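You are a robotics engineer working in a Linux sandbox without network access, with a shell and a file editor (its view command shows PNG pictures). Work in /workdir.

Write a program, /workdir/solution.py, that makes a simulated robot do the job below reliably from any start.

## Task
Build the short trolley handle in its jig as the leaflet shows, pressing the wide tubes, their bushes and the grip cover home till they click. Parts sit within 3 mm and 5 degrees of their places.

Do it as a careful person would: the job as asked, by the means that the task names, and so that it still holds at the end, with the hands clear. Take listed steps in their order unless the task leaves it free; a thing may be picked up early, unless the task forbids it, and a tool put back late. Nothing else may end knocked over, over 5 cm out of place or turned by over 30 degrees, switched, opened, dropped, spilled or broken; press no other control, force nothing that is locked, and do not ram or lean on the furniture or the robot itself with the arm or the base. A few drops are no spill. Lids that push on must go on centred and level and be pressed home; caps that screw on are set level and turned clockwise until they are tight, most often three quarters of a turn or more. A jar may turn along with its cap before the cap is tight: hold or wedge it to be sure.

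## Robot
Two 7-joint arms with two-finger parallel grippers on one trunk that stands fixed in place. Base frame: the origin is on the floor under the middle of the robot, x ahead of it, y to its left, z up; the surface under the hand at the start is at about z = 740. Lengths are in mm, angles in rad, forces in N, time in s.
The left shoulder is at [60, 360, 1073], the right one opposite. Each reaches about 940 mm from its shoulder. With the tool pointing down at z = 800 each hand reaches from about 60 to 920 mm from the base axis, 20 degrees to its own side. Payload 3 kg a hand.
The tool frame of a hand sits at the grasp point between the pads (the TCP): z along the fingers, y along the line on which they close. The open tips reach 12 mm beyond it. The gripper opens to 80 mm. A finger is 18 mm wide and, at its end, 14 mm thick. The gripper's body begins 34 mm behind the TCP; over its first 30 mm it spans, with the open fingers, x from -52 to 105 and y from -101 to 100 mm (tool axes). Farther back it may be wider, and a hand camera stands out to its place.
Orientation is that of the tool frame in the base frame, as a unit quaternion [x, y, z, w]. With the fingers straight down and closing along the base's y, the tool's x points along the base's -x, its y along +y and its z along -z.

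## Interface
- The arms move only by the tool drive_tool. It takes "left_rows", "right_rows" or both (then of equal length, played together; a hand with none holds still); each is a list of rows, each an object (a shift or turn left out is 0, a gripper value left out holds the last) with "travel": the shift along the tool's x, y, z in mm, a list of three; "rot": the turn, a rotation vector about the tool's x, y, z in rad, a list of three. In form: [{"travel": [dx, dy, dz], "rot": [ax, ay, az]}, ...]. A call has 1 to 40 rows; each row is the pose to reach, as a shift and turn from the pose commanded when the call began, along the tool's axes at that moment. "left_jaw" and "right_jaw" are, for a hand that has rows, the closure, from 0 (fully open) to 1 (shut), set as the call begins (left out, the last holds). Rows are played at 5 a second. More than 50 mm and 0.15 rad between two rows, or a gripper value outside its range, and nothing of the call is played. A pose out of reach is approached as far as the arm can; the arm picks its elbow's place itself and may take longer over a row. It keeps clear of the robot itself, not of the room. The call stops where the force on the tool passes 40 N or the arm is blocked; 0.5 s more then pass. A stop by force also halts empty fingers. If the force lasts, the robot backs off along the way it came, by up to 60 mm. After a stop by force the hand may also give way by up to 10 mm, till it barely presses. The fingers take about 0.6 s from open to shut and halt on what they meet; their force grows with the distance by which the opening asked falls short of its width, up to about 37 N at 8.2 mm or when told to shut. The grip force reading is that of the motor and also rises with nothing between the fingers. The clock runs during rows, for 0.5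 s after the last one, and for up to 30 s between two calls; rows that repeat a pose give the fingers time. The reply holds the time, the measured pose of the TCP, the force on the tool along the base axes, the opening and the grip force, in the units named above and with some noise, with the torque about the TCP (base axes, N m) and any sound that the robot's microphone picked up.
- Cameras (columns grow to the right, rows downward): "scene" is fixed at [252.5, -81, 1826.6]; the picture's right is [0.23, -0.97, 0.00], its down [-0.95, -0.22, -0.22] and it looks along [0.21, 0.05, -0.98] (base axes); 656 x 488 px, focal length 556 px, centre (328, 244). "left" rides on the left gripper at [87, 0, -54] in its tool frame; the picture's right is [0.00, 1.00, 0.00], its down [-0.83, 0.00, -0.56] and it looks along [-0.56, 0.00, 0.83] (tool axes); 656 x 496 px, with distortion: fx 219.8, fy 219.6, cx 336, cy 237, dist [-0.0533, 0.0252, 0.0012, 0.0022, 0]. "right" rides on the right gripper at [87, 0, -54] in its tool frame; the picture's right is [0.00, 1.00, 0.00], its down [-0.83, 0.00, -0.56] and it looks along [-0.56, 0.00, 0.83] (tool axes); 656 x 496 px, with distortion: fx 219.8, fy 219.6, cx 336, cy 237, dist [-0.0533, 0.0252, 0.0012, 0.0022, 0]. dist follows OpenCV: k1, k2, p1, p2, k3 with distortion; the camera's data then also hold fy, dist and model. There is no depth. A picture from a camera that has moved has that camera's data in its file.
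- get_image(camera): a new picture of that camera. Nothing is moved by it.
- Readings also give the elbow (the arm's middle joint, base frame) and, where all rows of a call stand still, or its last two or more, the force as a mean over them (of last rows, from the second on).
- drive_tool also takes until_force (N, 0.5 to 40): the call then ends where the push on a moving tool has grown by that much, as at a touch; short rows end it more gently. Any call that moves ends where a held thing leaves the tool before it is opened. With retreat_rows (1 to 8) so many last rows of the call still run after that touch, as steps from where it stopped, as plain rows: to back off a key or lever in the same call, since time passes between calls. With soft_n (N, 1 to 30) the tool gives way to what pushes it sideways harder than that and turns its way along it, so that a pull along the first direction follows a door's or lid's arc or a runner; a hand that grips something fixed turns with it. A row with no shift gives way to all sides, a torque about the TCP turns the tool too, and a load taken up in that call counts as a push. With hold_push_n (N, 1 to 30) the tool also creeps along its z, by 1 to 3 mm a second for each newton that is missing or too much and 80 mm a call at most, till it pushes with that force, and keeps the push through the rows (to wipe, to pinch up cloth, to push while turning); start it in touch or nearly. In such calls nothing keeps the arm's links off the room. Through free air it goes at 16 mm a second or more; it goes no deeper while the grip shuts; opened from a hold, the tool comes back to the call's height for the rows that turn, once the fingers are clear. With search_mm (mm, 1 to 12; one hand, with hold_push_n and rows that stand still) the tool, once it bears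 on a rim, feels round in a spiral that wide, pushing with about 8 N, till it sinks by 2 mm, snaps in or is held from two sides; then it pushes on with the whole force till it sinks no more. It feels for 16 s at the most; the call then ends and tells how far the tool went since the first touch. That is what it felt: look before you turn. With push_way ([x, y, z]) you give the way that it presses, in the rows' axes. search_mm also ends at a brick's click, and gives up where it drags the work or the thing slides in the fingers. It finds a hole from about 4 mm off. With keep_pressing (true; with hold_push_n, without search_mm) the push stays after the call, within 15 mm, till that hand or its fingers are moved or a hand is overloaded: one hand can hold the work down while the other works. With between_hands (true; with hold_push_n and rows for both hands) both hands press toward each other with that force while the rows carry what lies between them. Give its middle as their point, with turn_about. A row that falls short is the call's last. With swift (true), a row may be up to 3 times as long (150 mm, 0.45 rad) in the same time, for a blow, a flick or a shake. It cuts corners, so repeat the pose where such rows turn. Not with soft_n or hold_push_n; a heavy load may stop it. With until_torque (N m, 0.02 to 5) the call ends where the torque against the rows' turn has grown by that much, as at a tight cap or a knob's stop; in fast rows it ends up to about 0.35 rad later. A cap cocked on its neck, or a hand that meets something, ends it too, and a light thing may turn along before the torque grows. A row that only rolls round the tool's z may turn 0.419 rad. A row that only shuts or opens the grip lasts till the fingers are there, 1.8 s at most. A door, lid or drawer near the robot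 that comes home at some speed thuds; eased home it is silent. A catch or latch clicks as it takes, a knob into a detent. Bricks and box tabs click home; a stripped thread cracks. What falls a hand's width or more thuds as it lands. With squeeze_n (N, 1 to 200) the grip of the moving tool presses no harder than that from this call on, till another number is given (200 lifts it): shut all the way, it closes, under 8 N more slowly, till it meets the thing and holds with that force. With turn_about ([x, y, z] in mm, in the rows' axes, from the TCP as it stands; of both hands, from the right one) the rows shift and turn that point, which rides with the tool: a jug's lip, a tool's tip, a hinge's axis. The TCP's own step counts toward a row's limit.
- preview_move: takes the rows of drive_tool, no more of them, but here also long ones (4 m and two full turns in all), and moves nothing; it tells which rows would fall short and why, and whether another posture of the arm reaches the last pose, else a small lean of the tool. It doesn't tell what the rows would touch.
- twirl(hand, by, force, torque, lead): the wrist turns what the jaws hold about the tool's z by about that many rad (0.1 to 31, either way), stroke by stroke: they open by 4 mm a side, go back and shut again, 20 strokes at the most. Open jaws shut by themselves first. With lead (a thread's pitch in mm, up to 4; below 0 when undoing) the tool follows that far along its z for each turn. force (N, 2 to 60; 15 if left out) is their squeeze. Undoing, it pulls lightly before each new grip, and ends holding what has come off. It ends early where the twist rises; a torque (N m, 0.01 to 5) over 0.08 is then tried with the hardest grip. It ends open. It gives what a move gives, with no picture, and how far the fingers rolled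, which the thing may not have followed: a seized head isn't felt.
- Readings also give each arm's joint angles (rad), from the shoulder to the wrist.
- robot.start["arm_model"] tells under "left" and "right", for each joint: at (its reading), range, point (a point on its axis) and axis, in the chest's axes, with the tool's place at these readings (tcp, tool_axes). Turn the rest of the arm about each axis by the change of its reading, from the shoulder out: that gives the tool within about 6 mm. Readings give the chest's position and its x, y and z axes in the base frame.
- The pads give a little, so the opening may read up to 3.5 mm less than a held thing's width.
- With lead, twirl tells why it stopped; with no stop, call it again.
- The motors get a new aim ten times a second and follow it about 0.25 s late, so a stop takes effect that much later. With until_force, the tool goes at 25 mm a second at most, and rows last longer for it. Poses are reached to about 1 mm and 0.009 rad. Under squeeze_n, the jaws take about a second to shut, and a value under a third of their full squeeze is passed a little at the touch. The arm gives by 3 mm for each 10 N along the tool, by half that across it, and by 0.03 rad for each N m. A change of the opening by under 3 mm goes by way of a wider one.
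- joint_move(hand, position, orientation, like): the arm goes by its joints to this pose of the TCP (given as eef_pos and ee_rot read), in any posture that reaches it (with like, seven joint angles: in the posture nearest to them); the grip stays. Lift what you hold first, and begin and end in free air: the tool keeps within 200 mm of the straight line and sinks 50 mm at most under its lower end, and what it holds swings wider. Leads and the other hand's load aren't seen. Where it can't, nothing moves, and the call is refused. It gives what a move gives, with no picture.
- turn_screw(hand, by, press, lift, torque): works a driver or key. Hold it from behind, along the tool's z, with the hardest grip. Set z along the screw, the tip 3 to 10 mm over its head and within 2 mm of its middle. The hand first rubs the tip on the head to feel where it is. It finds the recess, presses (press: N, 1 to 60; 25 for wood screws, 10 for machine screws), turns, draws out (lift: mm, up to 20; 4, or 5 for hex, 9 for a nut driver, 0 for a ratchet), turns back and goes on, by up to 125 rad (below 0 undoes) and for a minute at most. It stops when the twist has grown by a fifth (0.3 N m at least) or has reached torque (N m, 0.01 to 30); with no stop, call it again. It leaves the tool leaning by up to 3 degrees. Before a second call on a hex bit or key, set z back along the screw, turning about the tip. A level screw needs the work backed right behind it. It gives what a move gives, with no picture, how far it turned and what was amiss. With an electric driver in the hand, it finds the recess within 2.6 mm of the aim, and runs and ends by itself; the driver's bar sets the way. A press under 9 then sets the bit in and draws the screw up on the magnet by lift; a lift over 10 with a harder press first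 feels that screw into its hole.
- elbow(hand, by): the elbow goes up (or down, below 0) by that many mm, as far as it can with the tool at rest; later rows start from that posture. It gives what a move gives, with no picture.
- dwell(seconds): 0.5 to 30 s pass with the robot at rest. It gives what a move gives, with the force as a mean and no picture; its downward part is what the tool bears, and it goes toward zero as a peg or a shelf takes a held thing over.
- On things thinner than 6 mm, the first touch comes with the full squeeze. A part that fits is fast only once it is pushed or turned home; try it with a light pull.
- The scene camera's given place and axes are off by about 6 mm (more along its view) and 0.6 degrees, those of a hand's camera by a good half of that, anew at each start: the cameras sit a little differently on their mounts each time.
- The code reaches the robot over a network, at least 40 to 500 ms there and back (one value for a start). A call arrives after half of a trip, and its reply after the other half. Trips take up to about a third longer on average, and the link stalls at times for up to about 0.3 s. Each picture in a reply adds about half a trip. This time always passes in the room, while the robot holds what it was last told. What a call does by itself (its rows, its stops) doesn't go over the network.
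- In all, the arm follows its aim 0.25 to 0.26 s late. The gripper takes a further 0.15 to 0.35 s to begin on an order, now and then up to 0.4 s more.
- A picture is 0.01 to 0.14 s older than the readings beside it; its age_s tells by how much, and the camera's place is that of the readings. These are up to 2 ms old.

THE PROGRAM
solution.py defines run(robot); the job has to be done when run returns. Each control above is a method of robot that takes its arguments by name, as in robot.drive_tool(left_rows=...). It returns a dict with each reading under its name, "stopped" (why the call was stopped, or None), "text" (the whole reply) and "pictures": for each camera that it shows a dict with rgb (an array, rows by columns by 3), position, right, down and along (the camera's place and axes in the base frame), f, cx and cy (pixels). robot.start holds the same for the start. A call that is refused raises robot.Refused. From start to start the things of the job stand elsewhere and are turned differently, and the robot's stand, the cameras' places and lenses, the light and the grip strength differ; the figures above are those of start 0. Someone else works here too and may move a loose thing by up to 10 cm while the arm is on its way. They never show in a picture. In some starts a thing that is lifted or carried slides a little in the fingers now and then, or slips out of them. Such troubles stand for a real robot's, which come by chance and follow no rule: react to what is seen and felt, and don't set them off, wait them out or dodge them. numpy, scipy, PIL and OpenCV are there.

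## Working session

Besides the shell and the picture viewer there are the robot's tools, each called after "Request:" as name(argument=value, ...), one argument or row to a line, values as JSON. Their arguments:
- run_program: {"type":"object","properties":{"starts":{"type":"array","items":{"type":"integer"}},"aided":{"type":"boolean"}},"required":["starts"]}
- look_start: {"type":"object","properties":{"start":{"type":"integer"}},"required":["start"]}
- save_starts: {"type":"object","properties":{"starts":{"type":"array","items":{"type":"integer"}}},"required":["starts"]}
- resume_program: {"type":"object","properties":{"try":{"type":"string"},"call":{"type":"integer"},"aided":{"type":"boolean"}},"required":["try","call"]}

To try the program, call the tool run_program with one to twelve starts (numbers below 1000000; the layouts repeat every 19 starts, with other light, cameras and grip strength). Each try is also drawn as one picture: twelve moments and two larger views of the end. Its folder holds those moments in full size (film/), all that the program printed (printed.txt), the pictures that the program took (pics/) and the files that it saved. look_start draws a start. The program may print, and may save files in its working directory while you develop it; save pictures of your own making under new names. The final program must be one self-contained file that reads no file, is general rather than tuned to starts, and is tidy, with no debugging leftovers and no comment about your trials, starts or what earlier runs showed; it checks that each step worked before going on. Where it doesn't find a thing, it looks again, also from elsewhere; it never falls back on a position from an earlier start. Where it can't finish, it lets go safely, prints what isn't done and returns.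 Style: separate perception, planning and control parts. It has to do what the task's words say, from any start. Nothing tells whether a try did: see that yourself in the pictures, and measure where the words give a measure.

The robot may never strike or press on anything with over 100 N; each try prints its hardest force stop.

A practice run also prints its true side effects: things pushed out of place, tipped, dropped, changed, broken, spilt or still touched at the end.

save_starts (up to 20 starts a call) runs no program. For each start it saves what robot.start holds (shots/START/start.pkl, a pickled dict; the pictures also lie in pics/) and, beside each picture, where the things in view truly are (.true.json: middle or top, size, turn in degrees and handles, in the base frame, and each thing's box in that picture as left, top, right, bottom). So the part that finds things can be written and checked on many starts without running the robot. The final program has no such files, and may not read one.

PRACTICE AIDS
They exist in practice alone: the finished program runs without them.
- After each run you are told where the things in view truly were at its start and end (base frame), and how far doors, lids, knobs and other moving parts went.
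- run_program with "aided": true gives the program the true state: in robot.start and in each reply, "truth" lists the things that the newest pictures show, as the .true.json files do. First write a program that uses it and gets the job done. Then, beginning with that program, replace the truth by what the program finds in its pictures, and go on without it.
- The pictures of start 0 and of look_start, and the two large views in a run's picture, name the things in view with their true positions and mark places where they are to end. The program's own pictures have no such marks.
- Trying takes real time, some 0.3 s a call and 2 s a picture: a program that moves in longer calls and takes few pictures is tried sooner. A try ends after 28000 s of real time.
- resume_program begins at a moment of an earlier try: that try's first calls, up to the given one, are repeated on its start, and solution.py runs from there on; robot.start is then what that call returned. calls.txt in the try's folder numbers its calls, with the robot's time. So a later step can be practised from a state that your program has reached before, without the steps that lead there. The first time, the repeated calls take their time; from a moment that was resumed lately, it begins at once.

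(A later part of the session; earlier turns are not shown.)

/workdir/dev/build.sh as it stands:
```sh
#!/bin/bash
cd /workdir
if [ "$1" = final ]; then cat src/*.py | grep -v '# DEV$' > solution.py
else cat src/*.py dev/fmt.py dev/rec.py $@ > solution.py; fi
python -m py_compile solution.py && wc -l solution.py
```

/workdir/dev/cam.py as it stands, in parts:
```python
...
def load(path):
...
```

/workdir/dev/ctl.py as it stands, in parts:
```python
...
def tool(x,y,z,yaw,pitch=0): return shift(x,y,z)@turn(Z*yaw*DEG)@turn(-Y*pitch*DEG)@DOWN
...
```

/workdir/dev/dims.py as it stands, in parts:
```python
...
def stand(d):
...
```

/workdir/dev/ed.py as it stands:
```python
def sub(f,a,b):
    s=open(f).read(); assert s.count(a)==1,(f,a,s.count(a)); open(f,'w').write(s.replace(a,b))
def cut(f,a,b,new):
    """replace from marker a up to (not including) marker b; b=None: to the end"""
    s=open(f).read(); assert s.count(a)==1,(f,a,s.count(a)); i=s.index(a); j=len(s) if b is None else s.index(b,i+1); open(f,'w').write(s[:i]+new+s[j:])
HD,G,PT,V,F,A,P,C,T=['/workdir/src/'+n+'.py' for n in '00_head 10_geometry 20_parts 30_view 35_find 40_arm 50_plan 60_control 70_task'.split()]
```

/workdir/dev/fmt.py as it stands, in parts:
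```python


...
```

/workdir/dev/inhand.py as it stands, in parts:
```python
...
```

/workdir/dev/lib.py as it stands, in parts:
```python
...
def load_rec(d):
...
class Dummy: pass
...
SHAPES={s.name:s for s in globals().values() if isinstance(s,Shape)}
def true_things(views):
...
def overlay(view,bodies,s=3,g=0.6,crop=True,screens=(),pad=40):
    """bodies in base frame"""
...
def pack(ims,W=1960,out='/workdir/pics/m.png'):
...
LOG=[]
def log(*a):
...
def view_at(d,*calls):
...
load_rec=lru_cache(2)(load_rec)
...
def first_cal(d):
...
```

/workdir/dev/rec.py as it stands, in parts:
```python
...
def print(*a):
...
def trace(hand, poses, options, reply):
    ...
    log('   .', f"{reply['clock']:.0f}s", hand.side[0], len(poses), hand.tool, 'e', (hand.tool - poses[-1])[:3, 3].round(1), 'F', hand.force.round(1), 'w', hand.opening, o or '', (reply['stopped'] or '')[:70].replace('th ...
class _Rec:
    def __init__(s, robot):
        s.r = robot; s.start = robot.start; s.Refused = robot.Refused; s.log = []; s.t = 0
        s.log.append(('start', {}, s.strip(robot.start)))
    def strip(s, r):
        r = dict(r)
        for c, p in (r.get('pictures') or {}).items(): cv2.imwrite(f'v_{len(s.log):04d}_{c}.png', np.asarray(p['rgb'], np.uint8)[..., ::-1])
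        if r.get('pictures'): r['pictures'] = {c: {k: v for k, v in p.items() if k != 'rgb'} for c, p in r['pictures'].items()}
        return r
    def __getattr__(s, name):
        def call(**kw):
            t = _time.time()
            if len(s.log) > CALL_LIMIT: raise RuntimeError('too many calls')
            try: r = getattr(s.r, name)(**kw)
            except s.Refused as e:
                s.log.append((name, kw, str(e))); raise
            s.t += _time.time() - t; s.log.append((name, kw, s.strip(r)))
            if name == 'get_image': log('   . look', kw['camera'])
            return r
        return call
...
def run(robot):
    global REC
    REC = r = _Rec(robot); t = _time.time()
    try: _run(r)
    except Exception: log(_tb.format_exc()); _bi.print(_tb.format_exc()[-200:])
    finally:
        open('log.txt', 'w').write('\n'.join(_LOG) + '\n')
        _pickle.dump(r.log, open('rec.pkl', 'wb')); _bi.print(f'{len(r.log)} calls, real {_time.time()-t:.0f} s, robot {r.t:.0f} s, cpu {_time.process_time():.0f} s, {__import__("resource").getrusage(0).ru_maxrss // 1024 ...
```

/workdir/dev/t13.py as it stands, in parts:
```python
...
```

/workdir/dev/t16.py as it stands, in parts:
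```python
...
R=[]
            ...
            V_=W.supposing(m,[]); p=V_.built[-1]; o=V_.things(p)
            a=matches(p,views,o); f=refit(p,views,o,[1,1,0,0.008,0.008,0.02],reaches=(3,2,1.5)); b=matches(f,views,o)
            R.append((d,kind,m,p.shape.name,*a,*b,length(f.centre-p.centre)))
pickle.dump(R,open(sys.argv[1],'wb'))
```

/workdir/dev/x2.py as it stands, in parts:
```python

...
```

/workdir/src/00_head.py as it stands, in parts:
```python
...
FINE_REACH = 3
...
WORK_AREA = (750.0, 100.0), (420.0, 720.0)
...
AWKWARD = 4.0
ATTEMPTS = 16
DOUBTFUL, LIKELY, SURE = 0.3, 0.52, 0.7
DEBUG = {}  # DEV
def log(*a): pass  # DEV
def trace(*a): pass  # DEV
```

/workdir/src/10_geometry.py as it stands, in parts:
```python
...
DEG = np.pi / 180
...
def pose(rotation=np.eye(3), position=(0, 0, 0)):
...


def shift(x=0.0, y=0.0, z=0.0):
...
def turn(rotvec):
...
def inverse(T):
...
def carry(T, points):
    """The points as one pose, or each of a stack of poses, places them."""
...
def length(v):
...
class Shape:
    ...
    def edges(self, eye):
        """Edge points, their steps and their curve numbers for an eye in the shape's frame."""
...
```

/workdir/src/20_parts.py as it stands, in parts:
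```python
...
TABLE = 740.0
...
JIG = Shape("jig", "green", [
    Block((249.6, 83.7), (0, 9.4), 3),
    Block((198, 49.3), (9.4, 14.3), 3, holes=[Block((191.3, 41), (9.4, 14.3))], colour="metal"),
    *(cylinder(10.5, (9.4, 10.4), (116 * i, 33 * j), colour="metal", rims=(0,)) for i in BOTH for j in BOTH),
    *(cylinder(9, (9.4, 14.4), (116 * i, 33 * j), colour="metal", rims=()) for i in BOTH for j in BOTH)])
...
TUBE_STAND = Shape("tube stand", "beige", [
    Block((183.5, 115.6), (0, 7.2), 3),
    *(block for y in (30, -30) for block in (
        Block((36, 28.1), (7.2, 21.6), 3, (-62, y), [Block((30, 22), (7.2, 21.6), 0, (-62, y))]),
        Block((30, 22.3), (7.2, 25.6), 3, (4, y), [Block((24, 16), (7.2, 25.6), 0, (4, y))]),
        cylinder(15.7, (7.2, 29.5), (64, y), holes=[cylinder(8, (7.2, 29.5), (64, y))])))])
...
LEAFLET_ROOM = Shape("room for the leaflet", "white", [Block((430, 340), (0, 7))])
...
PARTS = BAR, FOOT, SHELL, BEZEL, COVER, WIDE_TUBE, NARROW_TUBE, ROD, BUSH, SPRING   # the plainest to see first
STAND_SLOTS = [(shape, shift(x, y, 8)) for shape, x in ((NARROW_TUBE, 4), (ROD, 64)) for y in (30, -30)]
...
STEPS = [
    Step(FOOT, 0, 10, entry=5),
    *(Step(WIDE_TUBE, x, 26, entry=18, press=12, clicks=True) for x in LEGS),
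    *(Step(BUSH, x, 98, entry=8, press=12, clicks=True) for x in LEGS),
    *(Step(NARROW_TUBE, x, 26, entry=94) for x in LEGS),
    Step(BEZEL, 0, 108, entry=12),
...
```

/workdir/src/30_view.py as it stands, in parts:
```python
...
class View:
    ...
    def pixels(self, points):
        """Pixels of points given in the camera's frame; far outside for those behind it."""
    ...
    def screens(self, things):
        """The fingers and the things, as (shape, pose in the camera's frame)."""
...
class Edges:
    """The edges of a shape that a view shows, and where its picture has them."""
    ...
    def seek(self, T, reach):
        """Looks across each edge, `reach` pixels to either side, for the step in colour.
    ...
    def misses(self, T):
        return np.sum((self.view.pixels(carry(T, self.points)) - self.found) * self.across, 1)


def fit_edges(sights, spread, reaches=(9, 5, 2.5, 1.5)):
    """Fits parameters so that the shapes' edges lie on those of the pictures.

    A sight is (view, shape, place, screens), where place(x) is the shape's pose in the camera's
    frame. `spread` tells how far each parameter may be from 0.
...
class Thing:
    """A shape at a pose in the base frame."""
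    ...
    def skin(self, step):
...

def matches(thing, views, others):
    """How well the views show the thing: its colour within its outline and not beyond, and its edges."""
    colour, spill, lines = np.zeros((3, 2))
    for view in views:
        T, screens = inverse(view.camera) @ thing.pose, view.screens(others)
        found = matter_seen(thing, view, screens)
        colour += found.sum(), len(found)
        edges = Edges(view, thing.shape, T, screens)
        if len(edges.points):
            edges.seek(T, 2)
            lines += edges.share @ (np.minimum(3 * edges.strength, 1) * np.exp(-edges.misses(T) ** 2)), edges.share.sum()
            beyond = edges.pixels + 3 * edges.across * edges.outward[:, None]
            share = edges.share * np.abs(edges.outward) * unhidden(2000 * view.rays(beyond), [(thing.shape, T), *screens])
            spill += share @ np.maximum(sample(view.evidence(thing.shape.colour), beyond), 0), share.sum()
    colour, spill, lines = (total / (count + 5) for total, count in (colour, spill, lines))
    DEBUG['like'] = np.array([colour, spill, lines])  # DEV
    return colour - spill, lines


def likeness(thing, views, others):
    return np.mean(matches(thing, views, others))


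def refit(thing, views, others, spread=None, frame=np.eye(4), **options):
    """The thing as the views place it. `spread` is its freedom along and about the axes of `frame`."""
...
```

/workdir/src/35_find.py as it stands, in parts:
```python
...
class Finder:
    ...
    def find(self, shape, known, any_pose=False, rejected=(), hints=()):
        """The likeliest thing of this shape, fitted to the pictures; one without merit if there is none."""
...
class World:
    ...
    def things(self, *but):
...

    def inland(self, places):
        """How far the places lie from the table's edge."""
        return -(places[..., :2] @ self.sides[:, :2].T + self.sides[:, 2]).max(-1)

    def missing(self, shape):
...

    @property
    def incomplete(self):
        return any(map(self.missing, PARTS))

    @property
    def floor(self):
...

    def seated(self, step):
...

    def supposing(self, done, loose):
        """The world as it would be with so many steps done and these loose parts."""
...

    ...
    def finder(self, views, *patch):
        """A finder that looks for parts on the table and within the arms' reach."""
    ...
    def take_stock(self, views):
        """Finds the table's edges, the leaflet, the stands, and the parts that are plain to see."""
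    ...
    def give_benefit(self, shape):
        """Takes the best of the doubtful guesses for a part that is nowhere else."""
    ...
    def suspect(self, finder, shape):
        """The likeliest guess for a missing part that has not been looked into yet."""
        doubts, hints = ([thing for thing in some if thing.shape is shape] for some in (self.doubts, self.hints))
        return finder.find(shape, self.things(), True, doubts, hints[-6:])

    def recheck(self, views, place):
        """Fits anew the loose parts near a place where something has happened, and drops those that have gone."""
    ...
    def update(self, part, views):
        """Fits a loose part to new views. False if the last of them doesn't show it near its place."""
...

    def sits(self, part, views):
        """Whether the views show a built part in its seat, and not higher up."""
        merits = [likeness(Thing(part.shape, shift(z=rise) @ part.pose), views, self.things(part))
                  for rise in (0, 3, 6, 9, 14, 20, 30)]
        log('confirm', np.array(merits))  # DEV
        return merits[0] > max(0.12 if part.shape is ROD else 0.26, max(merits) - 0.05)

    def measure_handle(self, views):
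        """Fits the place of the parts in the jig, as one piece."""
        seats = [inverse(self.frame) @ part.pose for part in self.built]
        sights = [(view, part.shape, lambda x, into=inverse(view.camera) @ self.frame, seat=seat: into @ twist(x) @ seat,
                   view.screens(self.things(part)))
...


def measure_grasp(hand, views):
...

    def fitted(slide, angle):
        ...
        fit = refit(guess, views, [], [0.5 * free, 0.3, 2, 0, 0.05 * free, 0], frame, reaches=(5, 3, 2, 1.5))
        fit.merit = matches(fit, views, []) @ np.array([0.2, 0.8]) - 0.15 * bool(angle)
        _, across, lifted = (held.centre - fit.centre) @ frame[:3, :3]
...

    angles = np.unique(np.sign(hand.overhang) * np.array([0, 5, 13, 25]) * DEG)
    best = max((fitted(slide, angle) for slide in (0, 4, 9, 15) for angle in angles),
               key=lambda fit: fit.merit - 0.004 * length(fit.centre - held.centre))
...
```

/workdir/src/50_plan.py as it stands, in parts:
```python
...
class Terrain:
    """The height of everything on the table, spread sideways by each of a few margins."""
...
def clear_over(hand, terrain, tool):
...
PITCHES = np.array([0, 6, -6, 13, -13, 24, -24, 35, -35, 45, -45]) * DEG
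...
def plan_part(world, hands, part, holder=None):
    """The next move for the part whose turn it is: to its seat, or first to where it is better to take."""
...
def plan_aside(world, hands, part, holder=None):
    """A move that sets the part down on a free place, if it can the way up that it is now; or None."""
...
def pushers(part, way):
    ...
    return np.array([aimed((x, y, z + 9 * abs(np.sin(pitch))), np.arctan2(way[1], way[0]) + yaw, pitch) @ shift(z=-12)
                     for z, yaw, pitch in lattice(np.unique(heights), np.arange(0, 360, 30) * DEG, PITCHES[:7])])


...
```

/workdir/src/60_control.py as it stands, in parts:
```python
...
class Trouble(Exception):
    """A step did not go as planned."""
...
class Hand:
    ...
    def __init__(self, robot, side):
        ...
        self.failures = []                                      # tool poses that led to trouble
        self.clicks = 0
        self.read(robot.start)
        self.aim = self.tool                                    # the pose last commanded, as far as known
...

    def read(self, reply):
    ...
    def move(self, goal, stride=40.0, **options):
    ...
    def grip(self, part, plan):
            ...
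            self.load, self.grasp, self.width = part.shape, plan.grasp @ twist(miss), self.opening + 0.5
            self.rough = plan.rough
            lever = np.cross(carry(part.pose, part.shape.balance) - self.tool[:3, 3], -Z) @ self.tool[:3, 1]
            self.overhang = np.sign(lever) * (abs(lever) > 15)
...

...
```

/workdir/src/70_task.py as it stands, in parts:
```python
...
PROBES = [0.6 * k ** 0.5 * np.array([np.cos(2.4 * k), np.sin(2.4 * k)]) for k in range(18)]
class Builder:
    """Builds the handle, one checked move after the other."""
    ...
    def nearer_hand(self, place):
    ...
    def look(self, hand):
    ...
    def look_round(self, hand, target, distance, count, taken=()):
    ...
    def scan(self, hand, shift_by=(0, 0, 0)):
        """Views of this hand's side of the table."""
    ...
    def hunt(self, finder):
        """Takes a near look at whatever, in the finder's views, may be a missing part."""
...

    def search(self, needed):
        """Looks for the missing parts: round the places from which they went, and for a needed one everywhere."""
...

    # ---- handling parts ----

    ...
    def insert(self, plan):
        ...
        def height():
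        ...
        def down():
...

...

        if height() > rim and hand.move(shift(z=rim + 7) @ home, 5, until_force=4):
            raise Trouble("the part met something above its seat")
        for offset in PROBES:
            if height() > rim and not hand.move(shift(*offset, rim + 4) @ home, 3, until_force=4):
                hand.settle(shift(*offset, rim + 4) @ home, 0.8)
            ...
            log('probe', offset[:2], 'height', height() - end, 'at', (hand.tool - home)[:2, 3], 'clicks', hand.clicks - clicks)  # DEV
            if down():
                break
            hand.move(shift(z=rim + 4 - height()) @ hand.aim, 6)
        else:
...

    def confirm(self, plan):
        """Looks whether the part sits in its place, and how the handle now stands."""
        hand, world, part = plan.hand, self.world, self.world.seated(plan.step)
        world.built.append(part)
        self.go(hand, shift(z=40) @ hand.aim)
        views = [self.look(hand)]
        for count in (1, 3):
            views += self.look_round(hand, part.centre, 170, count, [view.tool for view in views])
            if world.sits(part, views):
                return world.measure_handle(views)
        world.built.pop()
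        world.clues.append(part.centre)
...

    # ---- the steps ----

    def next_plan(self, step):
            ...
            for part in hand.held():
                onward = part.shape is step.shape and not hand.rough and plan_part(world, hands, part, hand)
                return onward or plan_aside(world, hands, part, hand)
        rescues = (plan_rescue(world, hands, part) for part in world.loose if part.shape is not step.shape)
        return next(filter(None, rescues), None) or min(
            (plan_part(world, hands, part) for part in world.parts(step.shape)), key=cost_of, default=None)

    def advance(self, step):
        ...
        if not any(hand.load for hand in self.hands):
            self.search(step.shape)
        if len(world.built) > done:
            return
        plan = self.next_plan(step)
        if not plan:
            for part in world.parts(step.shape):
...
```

View /workdir/pics/m.png

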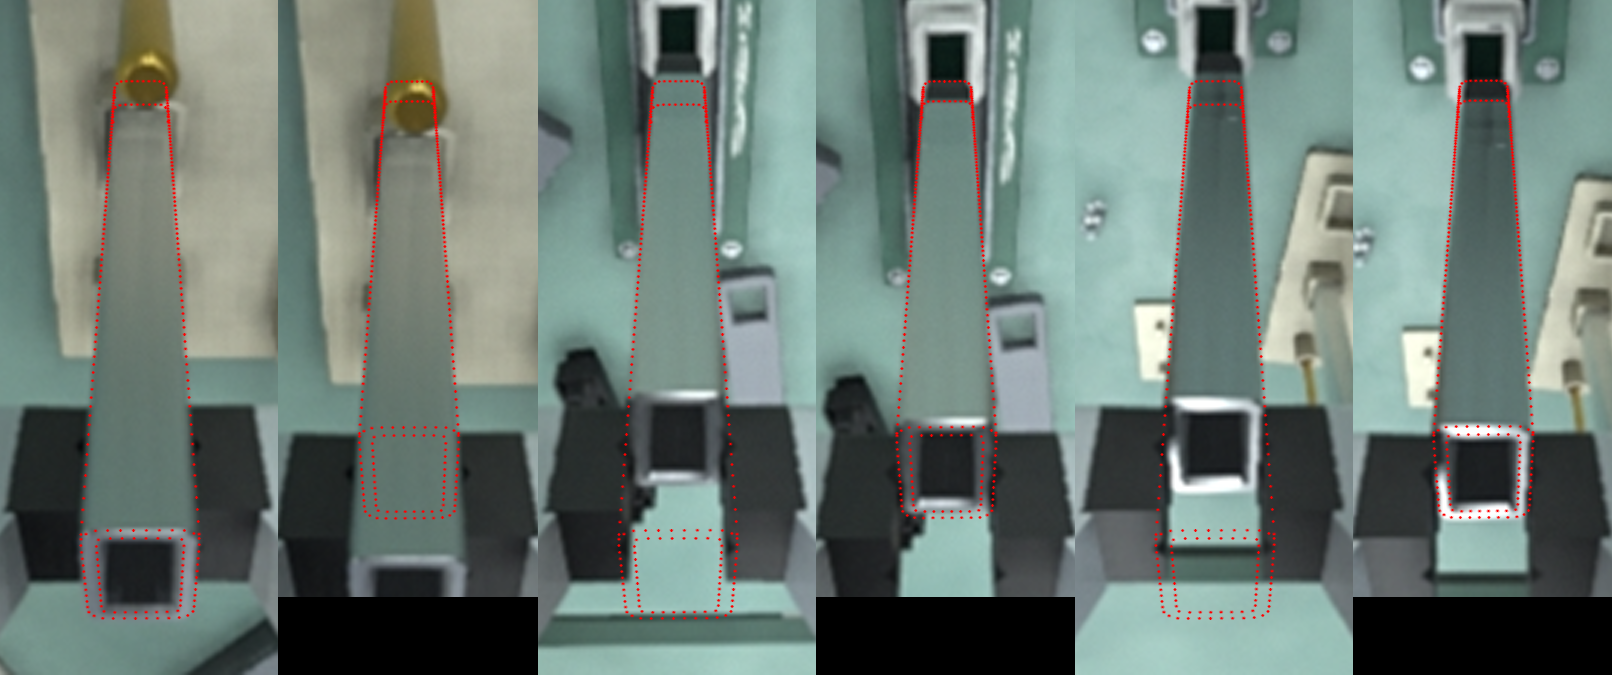

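```bash
cd /workdir; grep -n "LEAFLET" src/*.py | cut -c1-170; grep -n "reaches in" src/70_task.py; ps aux | grep -c "python"; ls runs | tail -3
```

```text
src/20_parts.py:64:LEAFLET = Shape("leaflet", "white", [Block((420, 320), (0, 2))])
src/20_parts.py:65:LEAFLET_ROOM = Shape("room for the leaflet", "white", [Block((430, 340), (0, 7))])
src/20_parts.py:67:LEAFLET.rests = [turn(X * 55 * DEG) @ shift(y=160)]
src/20_parts.py:68:LEAFLET.matter = {"white": lattice(np.linspace(-206, 206, 16), (-157, -152, -145, -130, -100), [1])}
src/20_parts.py:69:LEAFLET.halo = carry(inverse(LEAFLET.rests[0]), np.vstack([
src/35_find.py:153:            height = max(t.skin(50)[:, 2].max() for t in known if t.shape is not LEAFLET_ROOM) - TABLE + 60
src/35_find.py:296:        self.fixtures += [Thing(LEAFLET_ROOM, guess.pose, False)
src/35_find.py:297:                          for guess in finder.guesses(LEAFLET, self.things(), True)[:1] if guess.merit > LIKELY]
81:        for reaches in ((24, 16, 10, 6), (12, 9, 5, 2.5, 1.5)):
2
022_start25
022_start4
022_start6
```

```bash
cd /workdir; rm -f dev/x2.py; python - <<'E'
exec(open('dev/ed.py').read())
cut(F,'''    def sits(self''','''    def measure_handle''','''    def sits(self, part, views):
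        """Whether the views show a part in its seat, and not higher up. Polished steel shows by its edges alone."""
        others, merits = self.things(part), []
        for rise in (0, 3, 6, 9, 14, 20, 30):
            fit = refit(Thing(part.shape, shift(z=rise) @ part.pose), views, others, [1, 1, 0, 0.008, 0.008, 0.02],
                        reaches=(3, 2, 1.5))
            merits.append(max(fit.merit, matches(fit, views, others)[1] - 0.22))
        log('confirm', np.array(merits))  # DEV
        return merits[0] > max(0.22, max(merits) - 0.05)

''')
sub(V,'''def matches(thing, views, others):
    """How well the views show the thing: its colour within its outline and not beyond, and its edges."""''','''def matches(thing, views, others, nudge=None):
    """How well the views show the thing: its colour within its outline and not beyond, and its edges.

    Given a nudge, the edges count by how far that move would shift them.
    """''')
sub(V,'''            lines += edges.share @ (np.minimum(3 * edges.strength, 1) * np.exp(-edges.misses(T) ** 2)), edges.share.sum()
''','''            share, misses = edges.share, edges.misses(T)
            if nudge is not None:
                share = share * np.clip(np.abs(edges.misses(inverse(view.camera) @ nudge @ thing.pose) - misses), 0, 2)
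            lines += share @ (np.minimum(3 * edges.strength, 1) * np.exp(-misses ** 2)), share.sum()
''')
sub(F,"matches(fit, views, []) @ np.array([0.2, 0.8])","matches(fit, views, [], shift(*2 * down)) @ np.array([0.2, 0.8])")
sub(F,"for slide in (0, 4, 9, 15) for angle","for slide in range(0, 25, 4) for angle")
E
time (python dev/t13.py runs/019_start* runs/020_start{1,3,8,10,12} > /tmp/a.txt &  python dev/t13.py runs/021_start* runs/022_start* > /tmp/b.txt; wait); cat /tmp/a.txt /tmp/b.txt | sed 's/runs.//; s/  */ /g' | awk 'NF>1'; python dev/inhand.py runs/019_start* runs/020_start{1,3,8,10,12} runs/02[12]_start* | python -c "
import sys,re
for l in sys.stdin:
    if l.startswith('runs'): d=l.strip()[5:]; continue
    m=re.findall(r'(\d+) (?:\w (\w+ \w+) )?\[(.*?)\]',l)
    if len(m)>1 and int(m[1][0])-int(m[0][0])<5:
        a,b=[[float(x) for x in k[2].split()] for k in m[:2]]; print(d,m[1][0],m[0][1],[round(y-x,1) for x,y in zip(a,b)])
"
```

```text
019_start0 303 top bezel O[0. 0.4 0. ]
019_start1 148 wide tube O[0.4 0.5 0. ]
019_start14 151 wide tube O[0.4 0.4 0. ] 513 grip cover O[ 0. -0. -0.]
019_start16 251 top bezel [-0. 4.8 -0. ] 332 return spring [-1.3 3.4 -0. ] 502 grip cover O[-0. 0. 0.]
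019_start4 84 button bar [-0. 2.3 -0. ]
019_start6 432 top bezel O[-0. -0. 0.] 754 top bezel O[ 0. -0. 0.]
019_start7 126 foot bracket [-0.1 4.5 0. ] 225 guide bush [0. 2.5 0. ] 500 grip cover O[-0. 0.1 -0. ]
020_start1 143 wide tube O[0.9 1. 0. ] 272 top bezel O[-0. -0. 0.] 391 push rod [-0.7 1.7 0. ]
020_start3 73 foot bracket O[ 0. 0. -0.] 96 wide tube [-0.2 1.7 0. ] 413 push rod [-1.8 4.3 0. ]
020_start8 110 wide tube [-0. 1.6 0. ] 340 top bezel O[-0. 0. -0.] 503 grip cover O[-0. -0. -0.]
020_start10 77 top bezel O[-0.1 0.4 0. ] 466 grip cover O[ 0. -0. -0.]
020_start12 338 return spring [0. 1.7 0. ]
021_start15 292 grip shell O[-0. 0.1 -0. ] 431 grip cover [-0. 2. 0.]
021_start18 73 foot bracket [0. 3. 0.] 289 top bezel O[-0. 0. 0.]
022_start11 596 grip cover [-0.4 4.1 -0. ]
022_start23 269 wide tube O[ 0.1 0.2 -0. ]
022_start25 220 guide bush [ 0.2 2.6 -0. ] 383 grip shell O[3. 0.4 0. ]
022_start4 371 top bezel [ 0. 3.3 -0. ] 427 grip shell O[-0. -0. -0.] 628 button bar [-0. 1.9 0. ] 651 grip cover O[0. 0.1 0. ]
022_start6 225 guide bush [ 0.2 1.7 -0. ]
019_start16 250 top bezel [-0.2, 0.1, 4.7]
019_start4 83 button bar [0.4, 0.2, 2.7]
019_start7 125 foot bracket [-0.1, 0.0, 3.9]
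019_start7 224 guide bush [-0.3, -1.2, 2.8]
019_start7 425 push rod [5.8, -0.3, 10.6]
019_start7 451 push rod [3.9, -0.5, 9.3]
020_start3 411 push rod [-3.8, 0.9, 7.2]
021_start15 430 grip cover [-0.4, 0.6, 1.8]
021_start18 72 foot bracket [0.1, 0.2, 3.2]
022_start11 282 narrow tube [0.1, 0.0, 18.3]
022_start11 594 grip cover [0.0, -0.2, 3.2]
022_start25 219 guide bush [0.5, 0.1, 2.1]
022_start25 347 grip shell [-9.5, 0.4, 6.5]
022_start4 370 top bezel [-0.3, 0.0, 2.2]
022_start4 626 button bar [-0.3, 1.0, 2.1]
022_start6 224 guide bush [0.3, -0.3, 2.1]
022_start6 382 return spring [1.2, -0.4, 1.8]
real	0m47.468s
user	1m19.426s
sys	0m5.410s
```

```bash
cd /workdir; cat > /tmp/l.py <<'E'
exec(open('/workdir/dev/lib.py').read())
ims=[]
for d,k in (('022_start11',282),('019_start7',425),('019_start7',451),('020_start3',411)):
    d='runs/'+d; L=[l.strip().partition(' ') for l in open(f'{d}/log.txt')]
    g=[(int(a),t) for a,_,t in L if t.startswith('GRIP') and int(a)<=k][-1]; k1=[int(a) for a,_,t in L if t.startswith('grasp') and int(a)>=k][0]
    m=re.match(r'GRIP (\w+ \w+) (\w+) (.*)',g[1]); G=np.array(eval(m[3])); S=SHAPES[m[1]]
    v0,v=view_at(d,g[0],k1); T=v.tool@inverse(G); out=[]
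    c=v.tool[:3,1]; fr=pose(np.transpose([np.cross(c,-Z),c,-Z]))
    for s in range(0,25,4):
        f=refit(Thing(S,shift(z=-s)@T,False),[v],[],[0,.3,2,0,0,0],fr,reaches=(5,3,2,1.5)); out.append([T[2,3]-f.pose[2,3],*matches(f,[v],[],shift(z=-2))])
    print(np.array(out).T)
    ims+=[overlay(x,[(S,x.tool@inverse(G))],s=2,g=1,pad=60) for x in (v0,v)]
pack(ims)
E
python /tmp/l.py
```

```text
[[-0.34  4.22  7.28 12.07 18.5  18.72 21.15]
 [ 0.02 -0.04 -0.09 -0.15 -0.24 -0.23 -0.42]
 [ 0.33  0.16  0.27  0.15  0.42  0.46  0.41]]
[[-0.06  4.02 11.34 11.75 13.99 21.   25.22]
 [ 0.7   0.76  0.82  0.82  0.78  0.8   0.83]
 [ 0.58  0.24  0.43  0.49  0.36  0.28  0.28]]
[[-0.13  4.52  7.78 10.34 16.   20.   23.35]
 [ 0.66  0.74  0.78  0.8   0.7   0.65  0.58]
 [ 0.61  0.22  0.24  0.25  0.    0.    0.18]]
[[-0.44  4.94  8.49 13.36 14.52 19.96 24.2 ]
 [ 0.69  0.8   0.79  0.75  0.76  0.73  0.71]
 [ 0.25  0.34  0.35  0.17  0.16  0.1   0.08]]
```

View /workdir/pics/m.png

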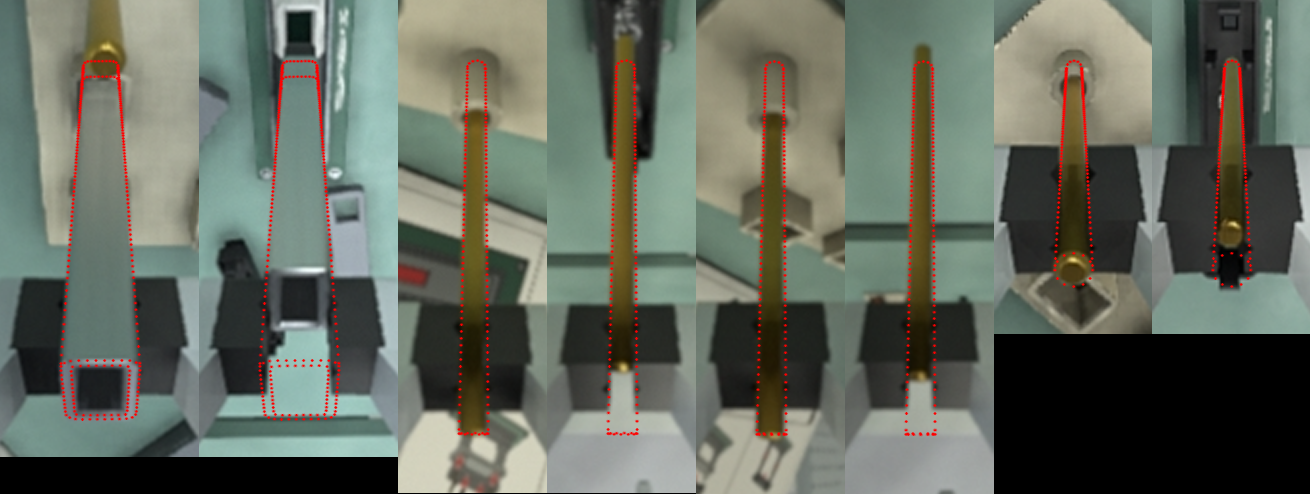

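```bash
cd /workdir; python - <<'E'
exec(open('dev/ed.py').read())
sub(V,'''def matches(thing, views, others, nudge=None):
    """How well the views show the thing: its colour within its outline and not beyond, and its edges.

    Given a nudge, the edges count by how far that move would shift them.
    """''','''def likeness(thing, views, others):
    """How well the views show the thing: its colour within its outline and not beyond, and its edges."""''')
sub(V,'''            share, misses = edges.share, edges.misses(T)
            if nudge is not None:
                share = share * np.clip(np.abs(edges.misses(inverse(view.camera) @ nudge @ thing.pose) - misses), 0, 2)
            lines += share @ (np.minimum(3 * edges.strength, 1) * np.exp(-misses ** 2)), share.sum()
''','''            lines += edges.share @ edges.hits(T, 2), edges.share.sum()
''')
sub(V,'''            edges.seek(T, 2)
            lines''','''            lines''')
sub(V,'''    return colour - spill, lines


def likeness(thing, views, others):
    return np.mean(matches(thing, views, others))
''','''    mirrors_table = thing.shape.colour == "steel" and abs(thing.pose[2, 2]) > 0.9
    return (max(colour - spill, lines - 0.35 if mirrors_table else -2) + lines) / 2


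def definition(thing, view, nudge):
    """How well the view shows those edges of the thing that the nudge would shift."""
    T, nudged = (inverse(view.camera) @ place for place in (thing.pose, nudge @ thing.pose))
    edges = Edges(view, thing.shape, T, view.screens([]))
    if not len(edges.points):
        return 0.0
    hits = (edges.hits(T, 2) + edges.hits(T, FINE_REACH + 2)) / 2
    shares = edges.share * np.minimum((edges.misses(nudged) - edges.misses(T)) ** 2, 1)
    return shares @ hits / (shares.sum() + 1)
''')
sub(V,'''        return np.sum((self.view.pixels(carry(T, self.points)) - self.found) * self.across, 1)
''','''        return np.sum((self.view.pixels(carry(T, self.points)) - self.found) * self.across, 1)

    def hits(self, T, reach):
        """For each point, from 0 to 1: how nearly a plain edge runs through it."""
        self.seek(T, reach)
        return np.minimum(3 * self.strength, 1) * np.exp(-(2 * self.misses(T) / reach) ** 2)
''')
sub(F,"matches(fit, views, [], shift(*2 * down)) @ np.array([0.2, 0.8])","np.mean([definition(fit, view, shift(*2 * down)) for view in views])")
cut(F,'''    def sits(self''','''    def measure_handle''','''    def rise_of(self, part, views):
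        """How high over its seat the views show the part; None if they don't show it there."""
        rises = 0, 3, 6, 9, 13, 17, 22, 28
        merits = [refit(Thing(part.shape, shift(z=rise) @ part.pose), views, self.things(part),
                        [1, 1, 0, 0.008, 0.008, 0.02], reaches=(3, 2, 1.5)).merit - 0.06 * bool(rise) for rise in rises]
        log('confirm', np.array(merits))  # DEV
        return rises[np.argmax(merits)] if max(merits) > 0.23 else None

''')
E
time (python dev/t13.py runs/019_start* runs/020_start{1,3,8,10,12} > /tmp/a.txt &  python dev/t13.py runs/021_start* runs/022_start* > /tmp/b.txt; wait); cat /tmp/a.txt /tmp/b.txt | sed 's/runs.//; s/  */ /g' | awk 'NF>1'
```

```text
019_start0 303 top bezel O[0. 0.4 0. ]
019_start1 148 wide tube O[0.4 0.5 0. ]
019_start14 151 wide tube O[0.4 0.4 0. ] 513 grip cover O[ 0. -0. -0.]
019_start16 251 top bezel [-0. 4.8 -0. ] 332 return spring [-1.3 3.4 -0. ] 502 grip cover O[-0. 0. 0.]
019_start4 84 button bar [-0. 2.3 -0. ]
019_start6 432 top bezel O[-0. -0. 0.] 754 top bezel O[ 0. -0. 0.]
019_start7 126 foot bracket [-0.1 4.5 0. ] 225 guide bush [0. 2.5 0. ] 427 push rod [ 4.4 11. 0. ] 500 grip cover O[-0. 0.1 -0. ]
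020_start1 143 wide tube O[0.9 1. 0. ] 272 top bezel O[-0. -0. 0.] 391 push rod [-0.7 1.7 0. ]
020_start3 73 foot bracket O[ 0. 0. -0.] 96 wide tube [-0.2 1.7 0. ] 413 push rod [-3.1 7.5 0. ]
020_start8 110 wide tube [-0. 1.6 0. ] 340 top bezel O[-0. 0. -0.] 503 grip cover O[ 0. 0. -0.]
020_start10 77 top bezel O[-0.1 0.3 0. ] 466 grip cover O[ 0. -0. -0.]
020_start12 338 return spring [0. 1.7 0. ]
021_start15 292 grip shell O[-0. 0.1 -0. ] 431 grip cover [-0. 2. 0.]
021_start18 73 foot bracket [0. 3. 0.] 289 top bezel O[-0. 0. 0.]
022_start11 284 narrow tube [ 0. 18.6 -0. ] 596 grip cover [-0.4 4.1 -0. ]
022_start23 269 wide tube O[ 0.1 0.2 -0. ]
022_start25 220 guide bush [ 0.2 2.6 -0. ] 383 grip shell O[3. 0.4 0. ]
022_start4 371 top bezel [ 0. 3.3 -0. ] 427 grip shell O[-0. -0. -0.] 628 button bar [-0. 1.9 0. ] 651 grip cover O[0. 0.1 0. ]
022_start6 225 guide bush [ 0.2 1.7 -0. ]
real	0m48.735s
user	1m20.045s
sys	0m6.853s
```

```bash
cd /workdir; sed -i 's/\*matches(f,\[v\],\[\],shift(z=-2))/definition(f,v,shift(z=-2)),likeness(f,[v],[]),DEBUG["like"][0]/' /tmp/l.py; python /tmp/l.py
```

```text
[[-0.34  4.22  7.28 12.07 18.5  18.72 21.15]
 [ 0.15  0.1   0.13  0.08  0.33  0.35  0.25]
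 [ 0.22  0.2   0.24  0.2   0.31  0.32  0.29]
 [ 0.2   0.14  0.09  0.05  0.03  0.03  0.04]]
[[-0.06  4.02 11.34 11.75 13.99 21.   25.22]
 [ 0.34  0.15  0.49  0.57  0.33  0.16  0.25]
 [ 0.72  0.73  0.79  0.79  0.76  0.76  0.78]
 [ 0.73  0.78  0.82  0.82  0.8   0.8   0.83]]
[[-0.13  4.52  7.78 10.34 16.   20.   23.35]
 [ 0.38  0.18  0.31  0.39  0.    0.    0.09]
 [ 0.7   0.72  0.76  0.76  0.67  0.64  0.6 ]
 [ 0.68  0.75  0.78  0.8   0.7   0.65  0.58]]
[[-0.44  4.94  8.49 13.36 14.52 19.96 24.2 ]
 [ 0.34  0.24  0.41  0.26  0.21  0.06  0.05]
 [ 0.59  0.73  0.73  0.68  0.68  0.64  0.62]
 [ 0.69  0.8   0.79  0.78  0.78  0.73  0.71]]
```

```bash
cd /workdir; python - <<'E'
exec(open('dev/ed.py').read())
sub(F,"fit.merit = np.mean([definition(fit, view, shift(*2 * down)) for view in views]) - 0.15 * bool(angle)","fit.merit += np.mean([definition(fit, view, shift(*2 * down)) for view in views]) - 0.25 * bool(angle)")
sub(F,"reaches=(3, 2, 1.5)).merit - 0.06 * bool(rise) for rise in rises]","reaches=(3, 2, 1.5)).merit - 0.08 * bool(rise) for rise in rises]")
sub(F,'''        doubts, hints = ([thing for thing in some if thing.shape is shape] for some in (self.doubts, self.hints))
        return finder.find(shape, self.things(), True, doubts, hints[-6:])''','''        doubts, hints = ([thing for thing in some if thing.shape is shape] for some in (self.doubts, self.hints))
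        slots = [Thing(shape, stand.pose @ slot, False) for stand in self.fixtures if stand.shape is TUBE_STAND
                 for kind, slot in STAND_SLOTS if kind is shape]
        return finder.find(shape, self.things(), True, doubts, hints[-6:] + slots)''')
sub(C,'''        self.clicks = 0
''','''        self.balks = 0                                          # how often the load has failed to go into its seat
        self.clicks = 0
''')
sub(C,"            self.rough = plan.rough\n","            self.rough, self.balks = plan.rough, 0\n")
cut(T,'''    def search(self''','''    # ---- handling parts''','''    def search(self, step):
        """Looks for the missing parts: round the places from which they went, and for the step's own everywhere."""
        world, needed, seat = self.world, step.shape, self.world.seated(step).centre
        for hand in self.hands:
            world.clues, hand.drops = world.clues + hand.drops, []
        while world.clues:
            place = np.array([*world.clues[-1][:2], TABLE])
            world.clues = [clue for clue in world.clues if length((clue - place)[:2]) > 30]
            if world.incomplete:
                views = self.look_round(self.nearer_hand(place), place, 280, 4)
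                world.recheck(views, place)
                self.hunt(world.finder(views, place, (220, 220)))
            if world.missing(needed) and not step.clicks and length((place - seat)[:2]) < 60:
                self.inspect(self.nearer_hand(seat), step, [])
        if world.missing(needed) and not world.parts(needed):
            self.wander = carry(turn(Z * 2.4), self.wander)
            self.hunt(world.finder([view for hand in self.hands for view in self.scan(hand, self.wander)], *WORK_AREA))
        if world.missing(needed) and not world.parts(needed):
            world.give_benefit(needed)
        world.doubts = []

    def inspect(self, hand, step, views):
        """Looks for the step's part in its seat, and notes what is there. True if it is home."""
        world, part = self.world, self.world.seated(step)
        world.built.append(part)
        try:
            for count in (2, 5):
                views += self.look_round(hand, part.centre, 170, count - len(views), [view.tool for view in views])
                if (rise := world.rise_of(part, views)) == 0:
                    break
        finally:
            world.built.pop()
        if rise == 0:
            world.built.append(part)
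            world.measure_handle(views)
        elif rise and rise < step.entry - 3:
            world.loose.append(Thing(part.shape, shift(z=rise) @ part.pose, False))
        return rise == 0

''')
sub(T,'''        if height() > rim and hand.move(shift(z=rim + 7) @ home, 5, until_force=4):
            raise Trouble("the part met something above its seat")
        for offset in PROBES:
            if height() > rim and not''','''        hand.balks += 1
        if height() > rim and hand.move(shift(z=rim + 7) @ home, 5, until_force=4):
            if height() > rim + LONGEST_SLIDE:
                raise Trouble("the part met something above its seat")
            rim = height()
        for offset in PROBES:
            if height() > rim and not''')
sub(T,'''            if down():
                break
''','''            if down() or height() < min(LONGEST_SLIDE, step.entry - LONGEST_SLIDE):
                break
''')
cut(T,'''    def confirm(self''','''    # ---- the steps''','''    def confirm(self, plan):
        """Backs away from the part that has been let go, and looks whether it is home."""
        hand, world = plan.hand, self.world
        world.clues.append(world.seated(plan.step).centre)
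        hand.move(shift(z=40) @ hand.aim)
        hand.move(clear_over(hand, Terrain(world.supposing(len(world.built) + 1, world.loose)), hand.aim))
        if not self.inspect(hand, plan.step, [self.look(hand)]):
            raise Trouble("the part does not sit in its place")
        world.clues.pop()

''')
sub(T,'''                onward = part.shape is step.shape and not hand.rough and plan_part(world, hands, part, hand)
                return onward or plan_aside(world, hands, part, hand)
''','''                if hand.balks > 2:
                    world.clues.append(part.centre)
                fit = part.shape is step.shape and not hand.rough and hand.balks <= 2
                return fit and plan_part(world, hands, part, hand) or plan_aside(world, hands, part, hand)
''')
sub(T,"for part in world.parts(step.shape)), key=cost_of, default=None)","for part in world.candidates(step)), key=cost_of, default=None)")
sub(T,"self.search(step.shape)","self.search(step)")
sub(F,'''    def supposing(self''','''    def candidates(self, step):
        """The loose parts to choose from for the step; one that lies over the seat has to go first."""
        seat = cKDTree(self.seated(step).skin(5)[:, :2])
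        parts = self.parts(step.shape)
        return [part for part in parts if seat.query(part.skin(5)[:, :2])[0].min() < 6] or parts

    def supposing(self''')
sub(HD,"ATTEMPTS = 16\n","ATTEMPTS = 16\nLONGEST_SLIDE = 24\n")
sub(F,"range(0, 25, 4)","range(0, LONGEST_SLIDE + 1, 4)")
E
python - <<'E'
s=open('/workdir/dev/t16.py').read()
i=s.index("            a=matches"); j=s.index("pickle.dump")
s=s[:i]+"""            r=V_.rise_of(p,views); R.append((d,kind,m,p.shape.name,r,LOG[-1]))
            if (r!=0 if kind=='pos' else r is not None and not STEPS[m-1].clicks): print(*R[-1],flush=True)
"""+s[j:]
open('/workdir/dev/t16.py','w').write(s)
E
time (python dev/t16.py /tmp/a.pkl runs/019_start{0,7,14,16} runs/020_start{1,3,8,10,12} &  python dev/t16.py /tmp/b.pkl runs/021_start{9,13,15,18} runs/022_start{4,6,11,25}; wait)
(python dev/t13.py runs/019_start* runs/020_start{1,3,8,10,12} > /tmp/a.txt &  python dev/t13.py runs/021_start* runs/022_start* > /tmp/b.txt; wait); cat /tmp/a.txt /tmp/b.txt | sed 's/runs.//; s/  */ /g; s/[0-9]* [a-z]* [a-z]* O\[ *-*0\.[0-9]* -*0\.[0-9]* -*0\. *\]//g' | awk 'NF>1'
```

```text
019_start16 251 top bezel [-0. 4.8 -0. ] 332 return spring [-1.3 3.4 -0. ] 
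019_start4 84 button bar [-0. 2.3 -0. ]
019_start7 126 foot bracket [-0.1 4.5 0. ] 225 guide bush [0. 2.5 0. ] 427 push rod [ 4.4 11. 0. ] 453 push rod [ 3.8 9.7 -0. ] 
020_start1 143 wide tube O[0.9 1. 0. ]  391 push rod [-0.7 1.7 0. ]
020_start3  96 wide tube [-0.2 1.7 0. ] 413 push rod [-3.1 7.5 0. ]
020_start8 110 wide tube [-0. 1.6 0. ]  
020_start12 338 return spring [0. 1.7 0. ]
021_start15  431 grip cover [-0. 2. 0.]
021_start18 73 foot bracket [0. 3. 0.] 
022_start11 284 narrow tube [ 0. 18.6 -0. ] 596 grip cover [-0.4 4.1 -0. ]
022_start25 220 guide bush [ 0.2 2.6 -0. ] 383 grip shell O[3. 0.4 0. ]
022_start4 371 top bezel [ 0. 3.3 -0. ]  628 button bar [-0. 1.9 0. ] 
022_start6 225 guide bush [ 0.2 1.7 -0. ]
real	1m40.462s
user	2m34.392s
sys	0m4.587s
```

```bash
cd /workdir; python - <<'E'
exec(open('dev/ed.py').read())
sub(T,'''        hand.move(shift(z=40) @ hand.aim)
        hand.move(clear_over(hand, Terrain(world.supposing(len(world.built) + 1, world.loose)), hand.aim))
''','''        terrain = Terrain(world.supposing(len(world.built) + 1, world.loose))
        hand.move(clear_over(hand, terrain, shift(z=40) @ hand.aim))
''')
sub(T,'''            if world.missing(needed) and not step.clicks and length((place - seat)[:2]) < 60:
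                self.inspect(self.nearer_hand(seat), step, [])
        if world.missing(needed) and not world.parts(needed):
''','''            if world.lacks(step) and not step.clicks and length((place - seat)[:2]) < 60:
                self.inspect(self.nearer_hand(seat), step, [])
        if world.lacks(step) and not world.parts(step.shape):
''')
sub(T,'''        if world.missing(needed) and not world.parts(needed):
            world.give_benefit(needed)
''','''        if world.lacks(step) and not world.parts(step.shape):
            world.give_benefit(step.shape)
''')
sub(T,"world, needed, seat = self.world, step.shape, self.world.seated(step).centre","world, seat = self.world, self.world.seated(step).centre")
sub(F,'''    @property
    def incomplete(self):''','''    def lacks(self, step):
        """Whether the step is still to do while a part of its kind is missing."""
        return step in STEPS[len(self.built):] and self.missing(step.shape) > 0

    @property
    def incomplete(self):''')
sub(P,"np.arange(0, 360, 30) * DEG, PITCHES[:7])])","np.arange(0, 360, 30) * DEG, PITCHES)])")
sub(T,"        plan = self.next_plan(step)\n","        snapshot(self)  # DEV\n        plan = self.next_plan(step)\n")
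sub(HD,"def trace(*a): pass  # DEV\n","def trace(*a): pass  # DEV\ndef snapshot(*a): pass  # DEV\n")
s=open('dev/rec.py').read()
s=s.replace("class _Rec:","""_SNAP = {}
def snapshot(b):
    w = b.world; f = lambda ts: [(t.shape.name, t.pose, t.level, t.merit) for t in ts]
    _SNAP[len(REC.log) - 1] = dict(fixtures=f(w.fixtures), built=f(w.built), loose=f(w.loose), hints=f(w.hints), frame=w.frame, clutter=w.clutter, sides=w.sides,
        hands=[dict(tool=h.tool, aim=h.aim, mount=h.mount, load=h.load and h.load.name, grasp=h.grasp, width=h.width, opening=h.opening, failures=list(h.failures), joints=h.joints, rough=h.rough, overhang=h.overhang) for h in b.hands])
class _Rec:""").replace("        _pickle.dump(r.log,","        _pickle.dump(_SNAP, open('snap.pkl', 'wb'))\n        _pickle.dump(r.log,")
open('dev/rec.py','w').write(s)
E
cat >> dev/lib.py <<'E'
def load_snap(d,k):
    """world and hands as they were at the last plan up to call k"""
    S=pickle.load(open(f'{d}/snap.pkl','rb')); s=S[max(j for j in S if j<=k)]
    rb=Dummy(); rb.start=load_rec(d)[0][2]; B=Builder(rb); W=B.world
    for key in('fixtures','built','loose','hints'): setattr(W,key,[Thing(SHAPES[n],*r) for n,*r in s[key]])
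    W.frame,W.clutter,W.sides,W.jig=s['frame'],s['clutter'],s['sides'],W.fixtures[0]
    for h,x in zip(B.hands,s['hands']): h.__dict__.update(x); h.load=h.load and SHAPES[h.load]
    return B,W,B.hands
E
cat > dev/t17.py <<'E'
"""survey replay on recorded runs"""
exec(open('/workdir/dev/lib.py').read())
cv2.setNumThreads(1)
for d in sys.argv[1:]:
    t0=time.time(); H,views,W=first_cal(d); tt=true_things(views)
    W.take_stock(views)
    def e(t): return min([length(t.centre-o['centre']) for o in tt if o['name']==t.shape.name]+[999])
    print(d[5:],'%.0fs'%(time.time()-t0),[t.shape.name[:3] for t in W.fixtures[1:]],' '.join(f"{t.shape.name}:{e(t):.1f}/{t.merit*100:.0f}"+('' if t.upright else '^') for t in W.things() if t.shape not in (LEAFLET_ROOM,JIG) and (t.merit<.5 or e(t)>3 or not t.upright)),'MISSING',[q.name for q in PARTS if W.missing(q)],len(W.clutter),flush=True)
E
D=(runs/019* runs/020_start{1,3,8,10,12} runs/021* runs/022*); time (python dev/t17.py ${D[@]:0:13} > /tmp/a.txt &  python dev/t17.py ${D[@]:13} > /tmp/b.txt; wait); cat /tmp/a.txt /tmp/b.txt | tr -d "',"
```

```text
019_start0 32s [roo tub spr]  MISSING [] 3737
019_start1 27s [roo tub spr]  MISSING [wide tube] 3827
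019_start11 26s [roo tub spr]  MISSING [] 1876
019_start14 26s [roo tub spr]  MISSING [wide tube] 3337
019_start16 27s [roo tub spr]  MISSING [] 785
019_start4 28s [roo tub spr]  MISSING [wide tube] 2820
019_start6 27s [roo tub spr]  MISSING [] 3630
019_start7 25s [roo tub spr]  MISSING [wide tube] 2874
020_start1 24s [roo tub spr]  MISSING [wide tube] 3676
020_start3 29s [roo tub spr]  MISSING [] 3634
020_start8 29s [roo tub spr]  MISSING [] 3270
020_start10 28s [roo tub spr]  MISSING [] 4180
020_start12 26s [roo tub spr]  MISSING [wide tube] 3538
021_start11 30s [roo tub spr]  MISSING [] 2165
021_start13 28s [roo tub spr]  MISSING [] 3488
021_start15 31s [roo tub spr] spring stand:999.0/69 MISSING [] 4657
021_start17 33s [roo tub spr] spring stand:999.0/77 return spring:3.0/71 MISSING [wide tube] 4119
021_start18 29s [roo tub spr]  MISSING [] 4139
021_start9 28s [roo tub spr]  MISSING [] 3784
022_start11 27s [roo tub spr]  MISSING [] 2616
022_start17 31s [roo tub spr] spring stand:999.0/76 return spring:3.9/61 MISSING [wide tube] 4055
022_start23 28s [roo tub spr]  MISSING [wide tube return spring] 2788
022_start25 27s [roo tub spr]  MISSING [] 3368
022_start4 25s [roo tub spr]  MISSING [wide tube] 3037
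022_start6 26s [roo tub spr]  MISSING [] 3580
real	5m55.500s
user	11m20.477s
sys	0m3.610s
```

```bash
cd /workdir; dev/build.sh; rm -rf keep/src_023; cp -r src keep/src_023; python -m pyflakes solution.py 2>&1 | head
```

```text
2332 solution.py
python3.13: No module named pyflakes
```

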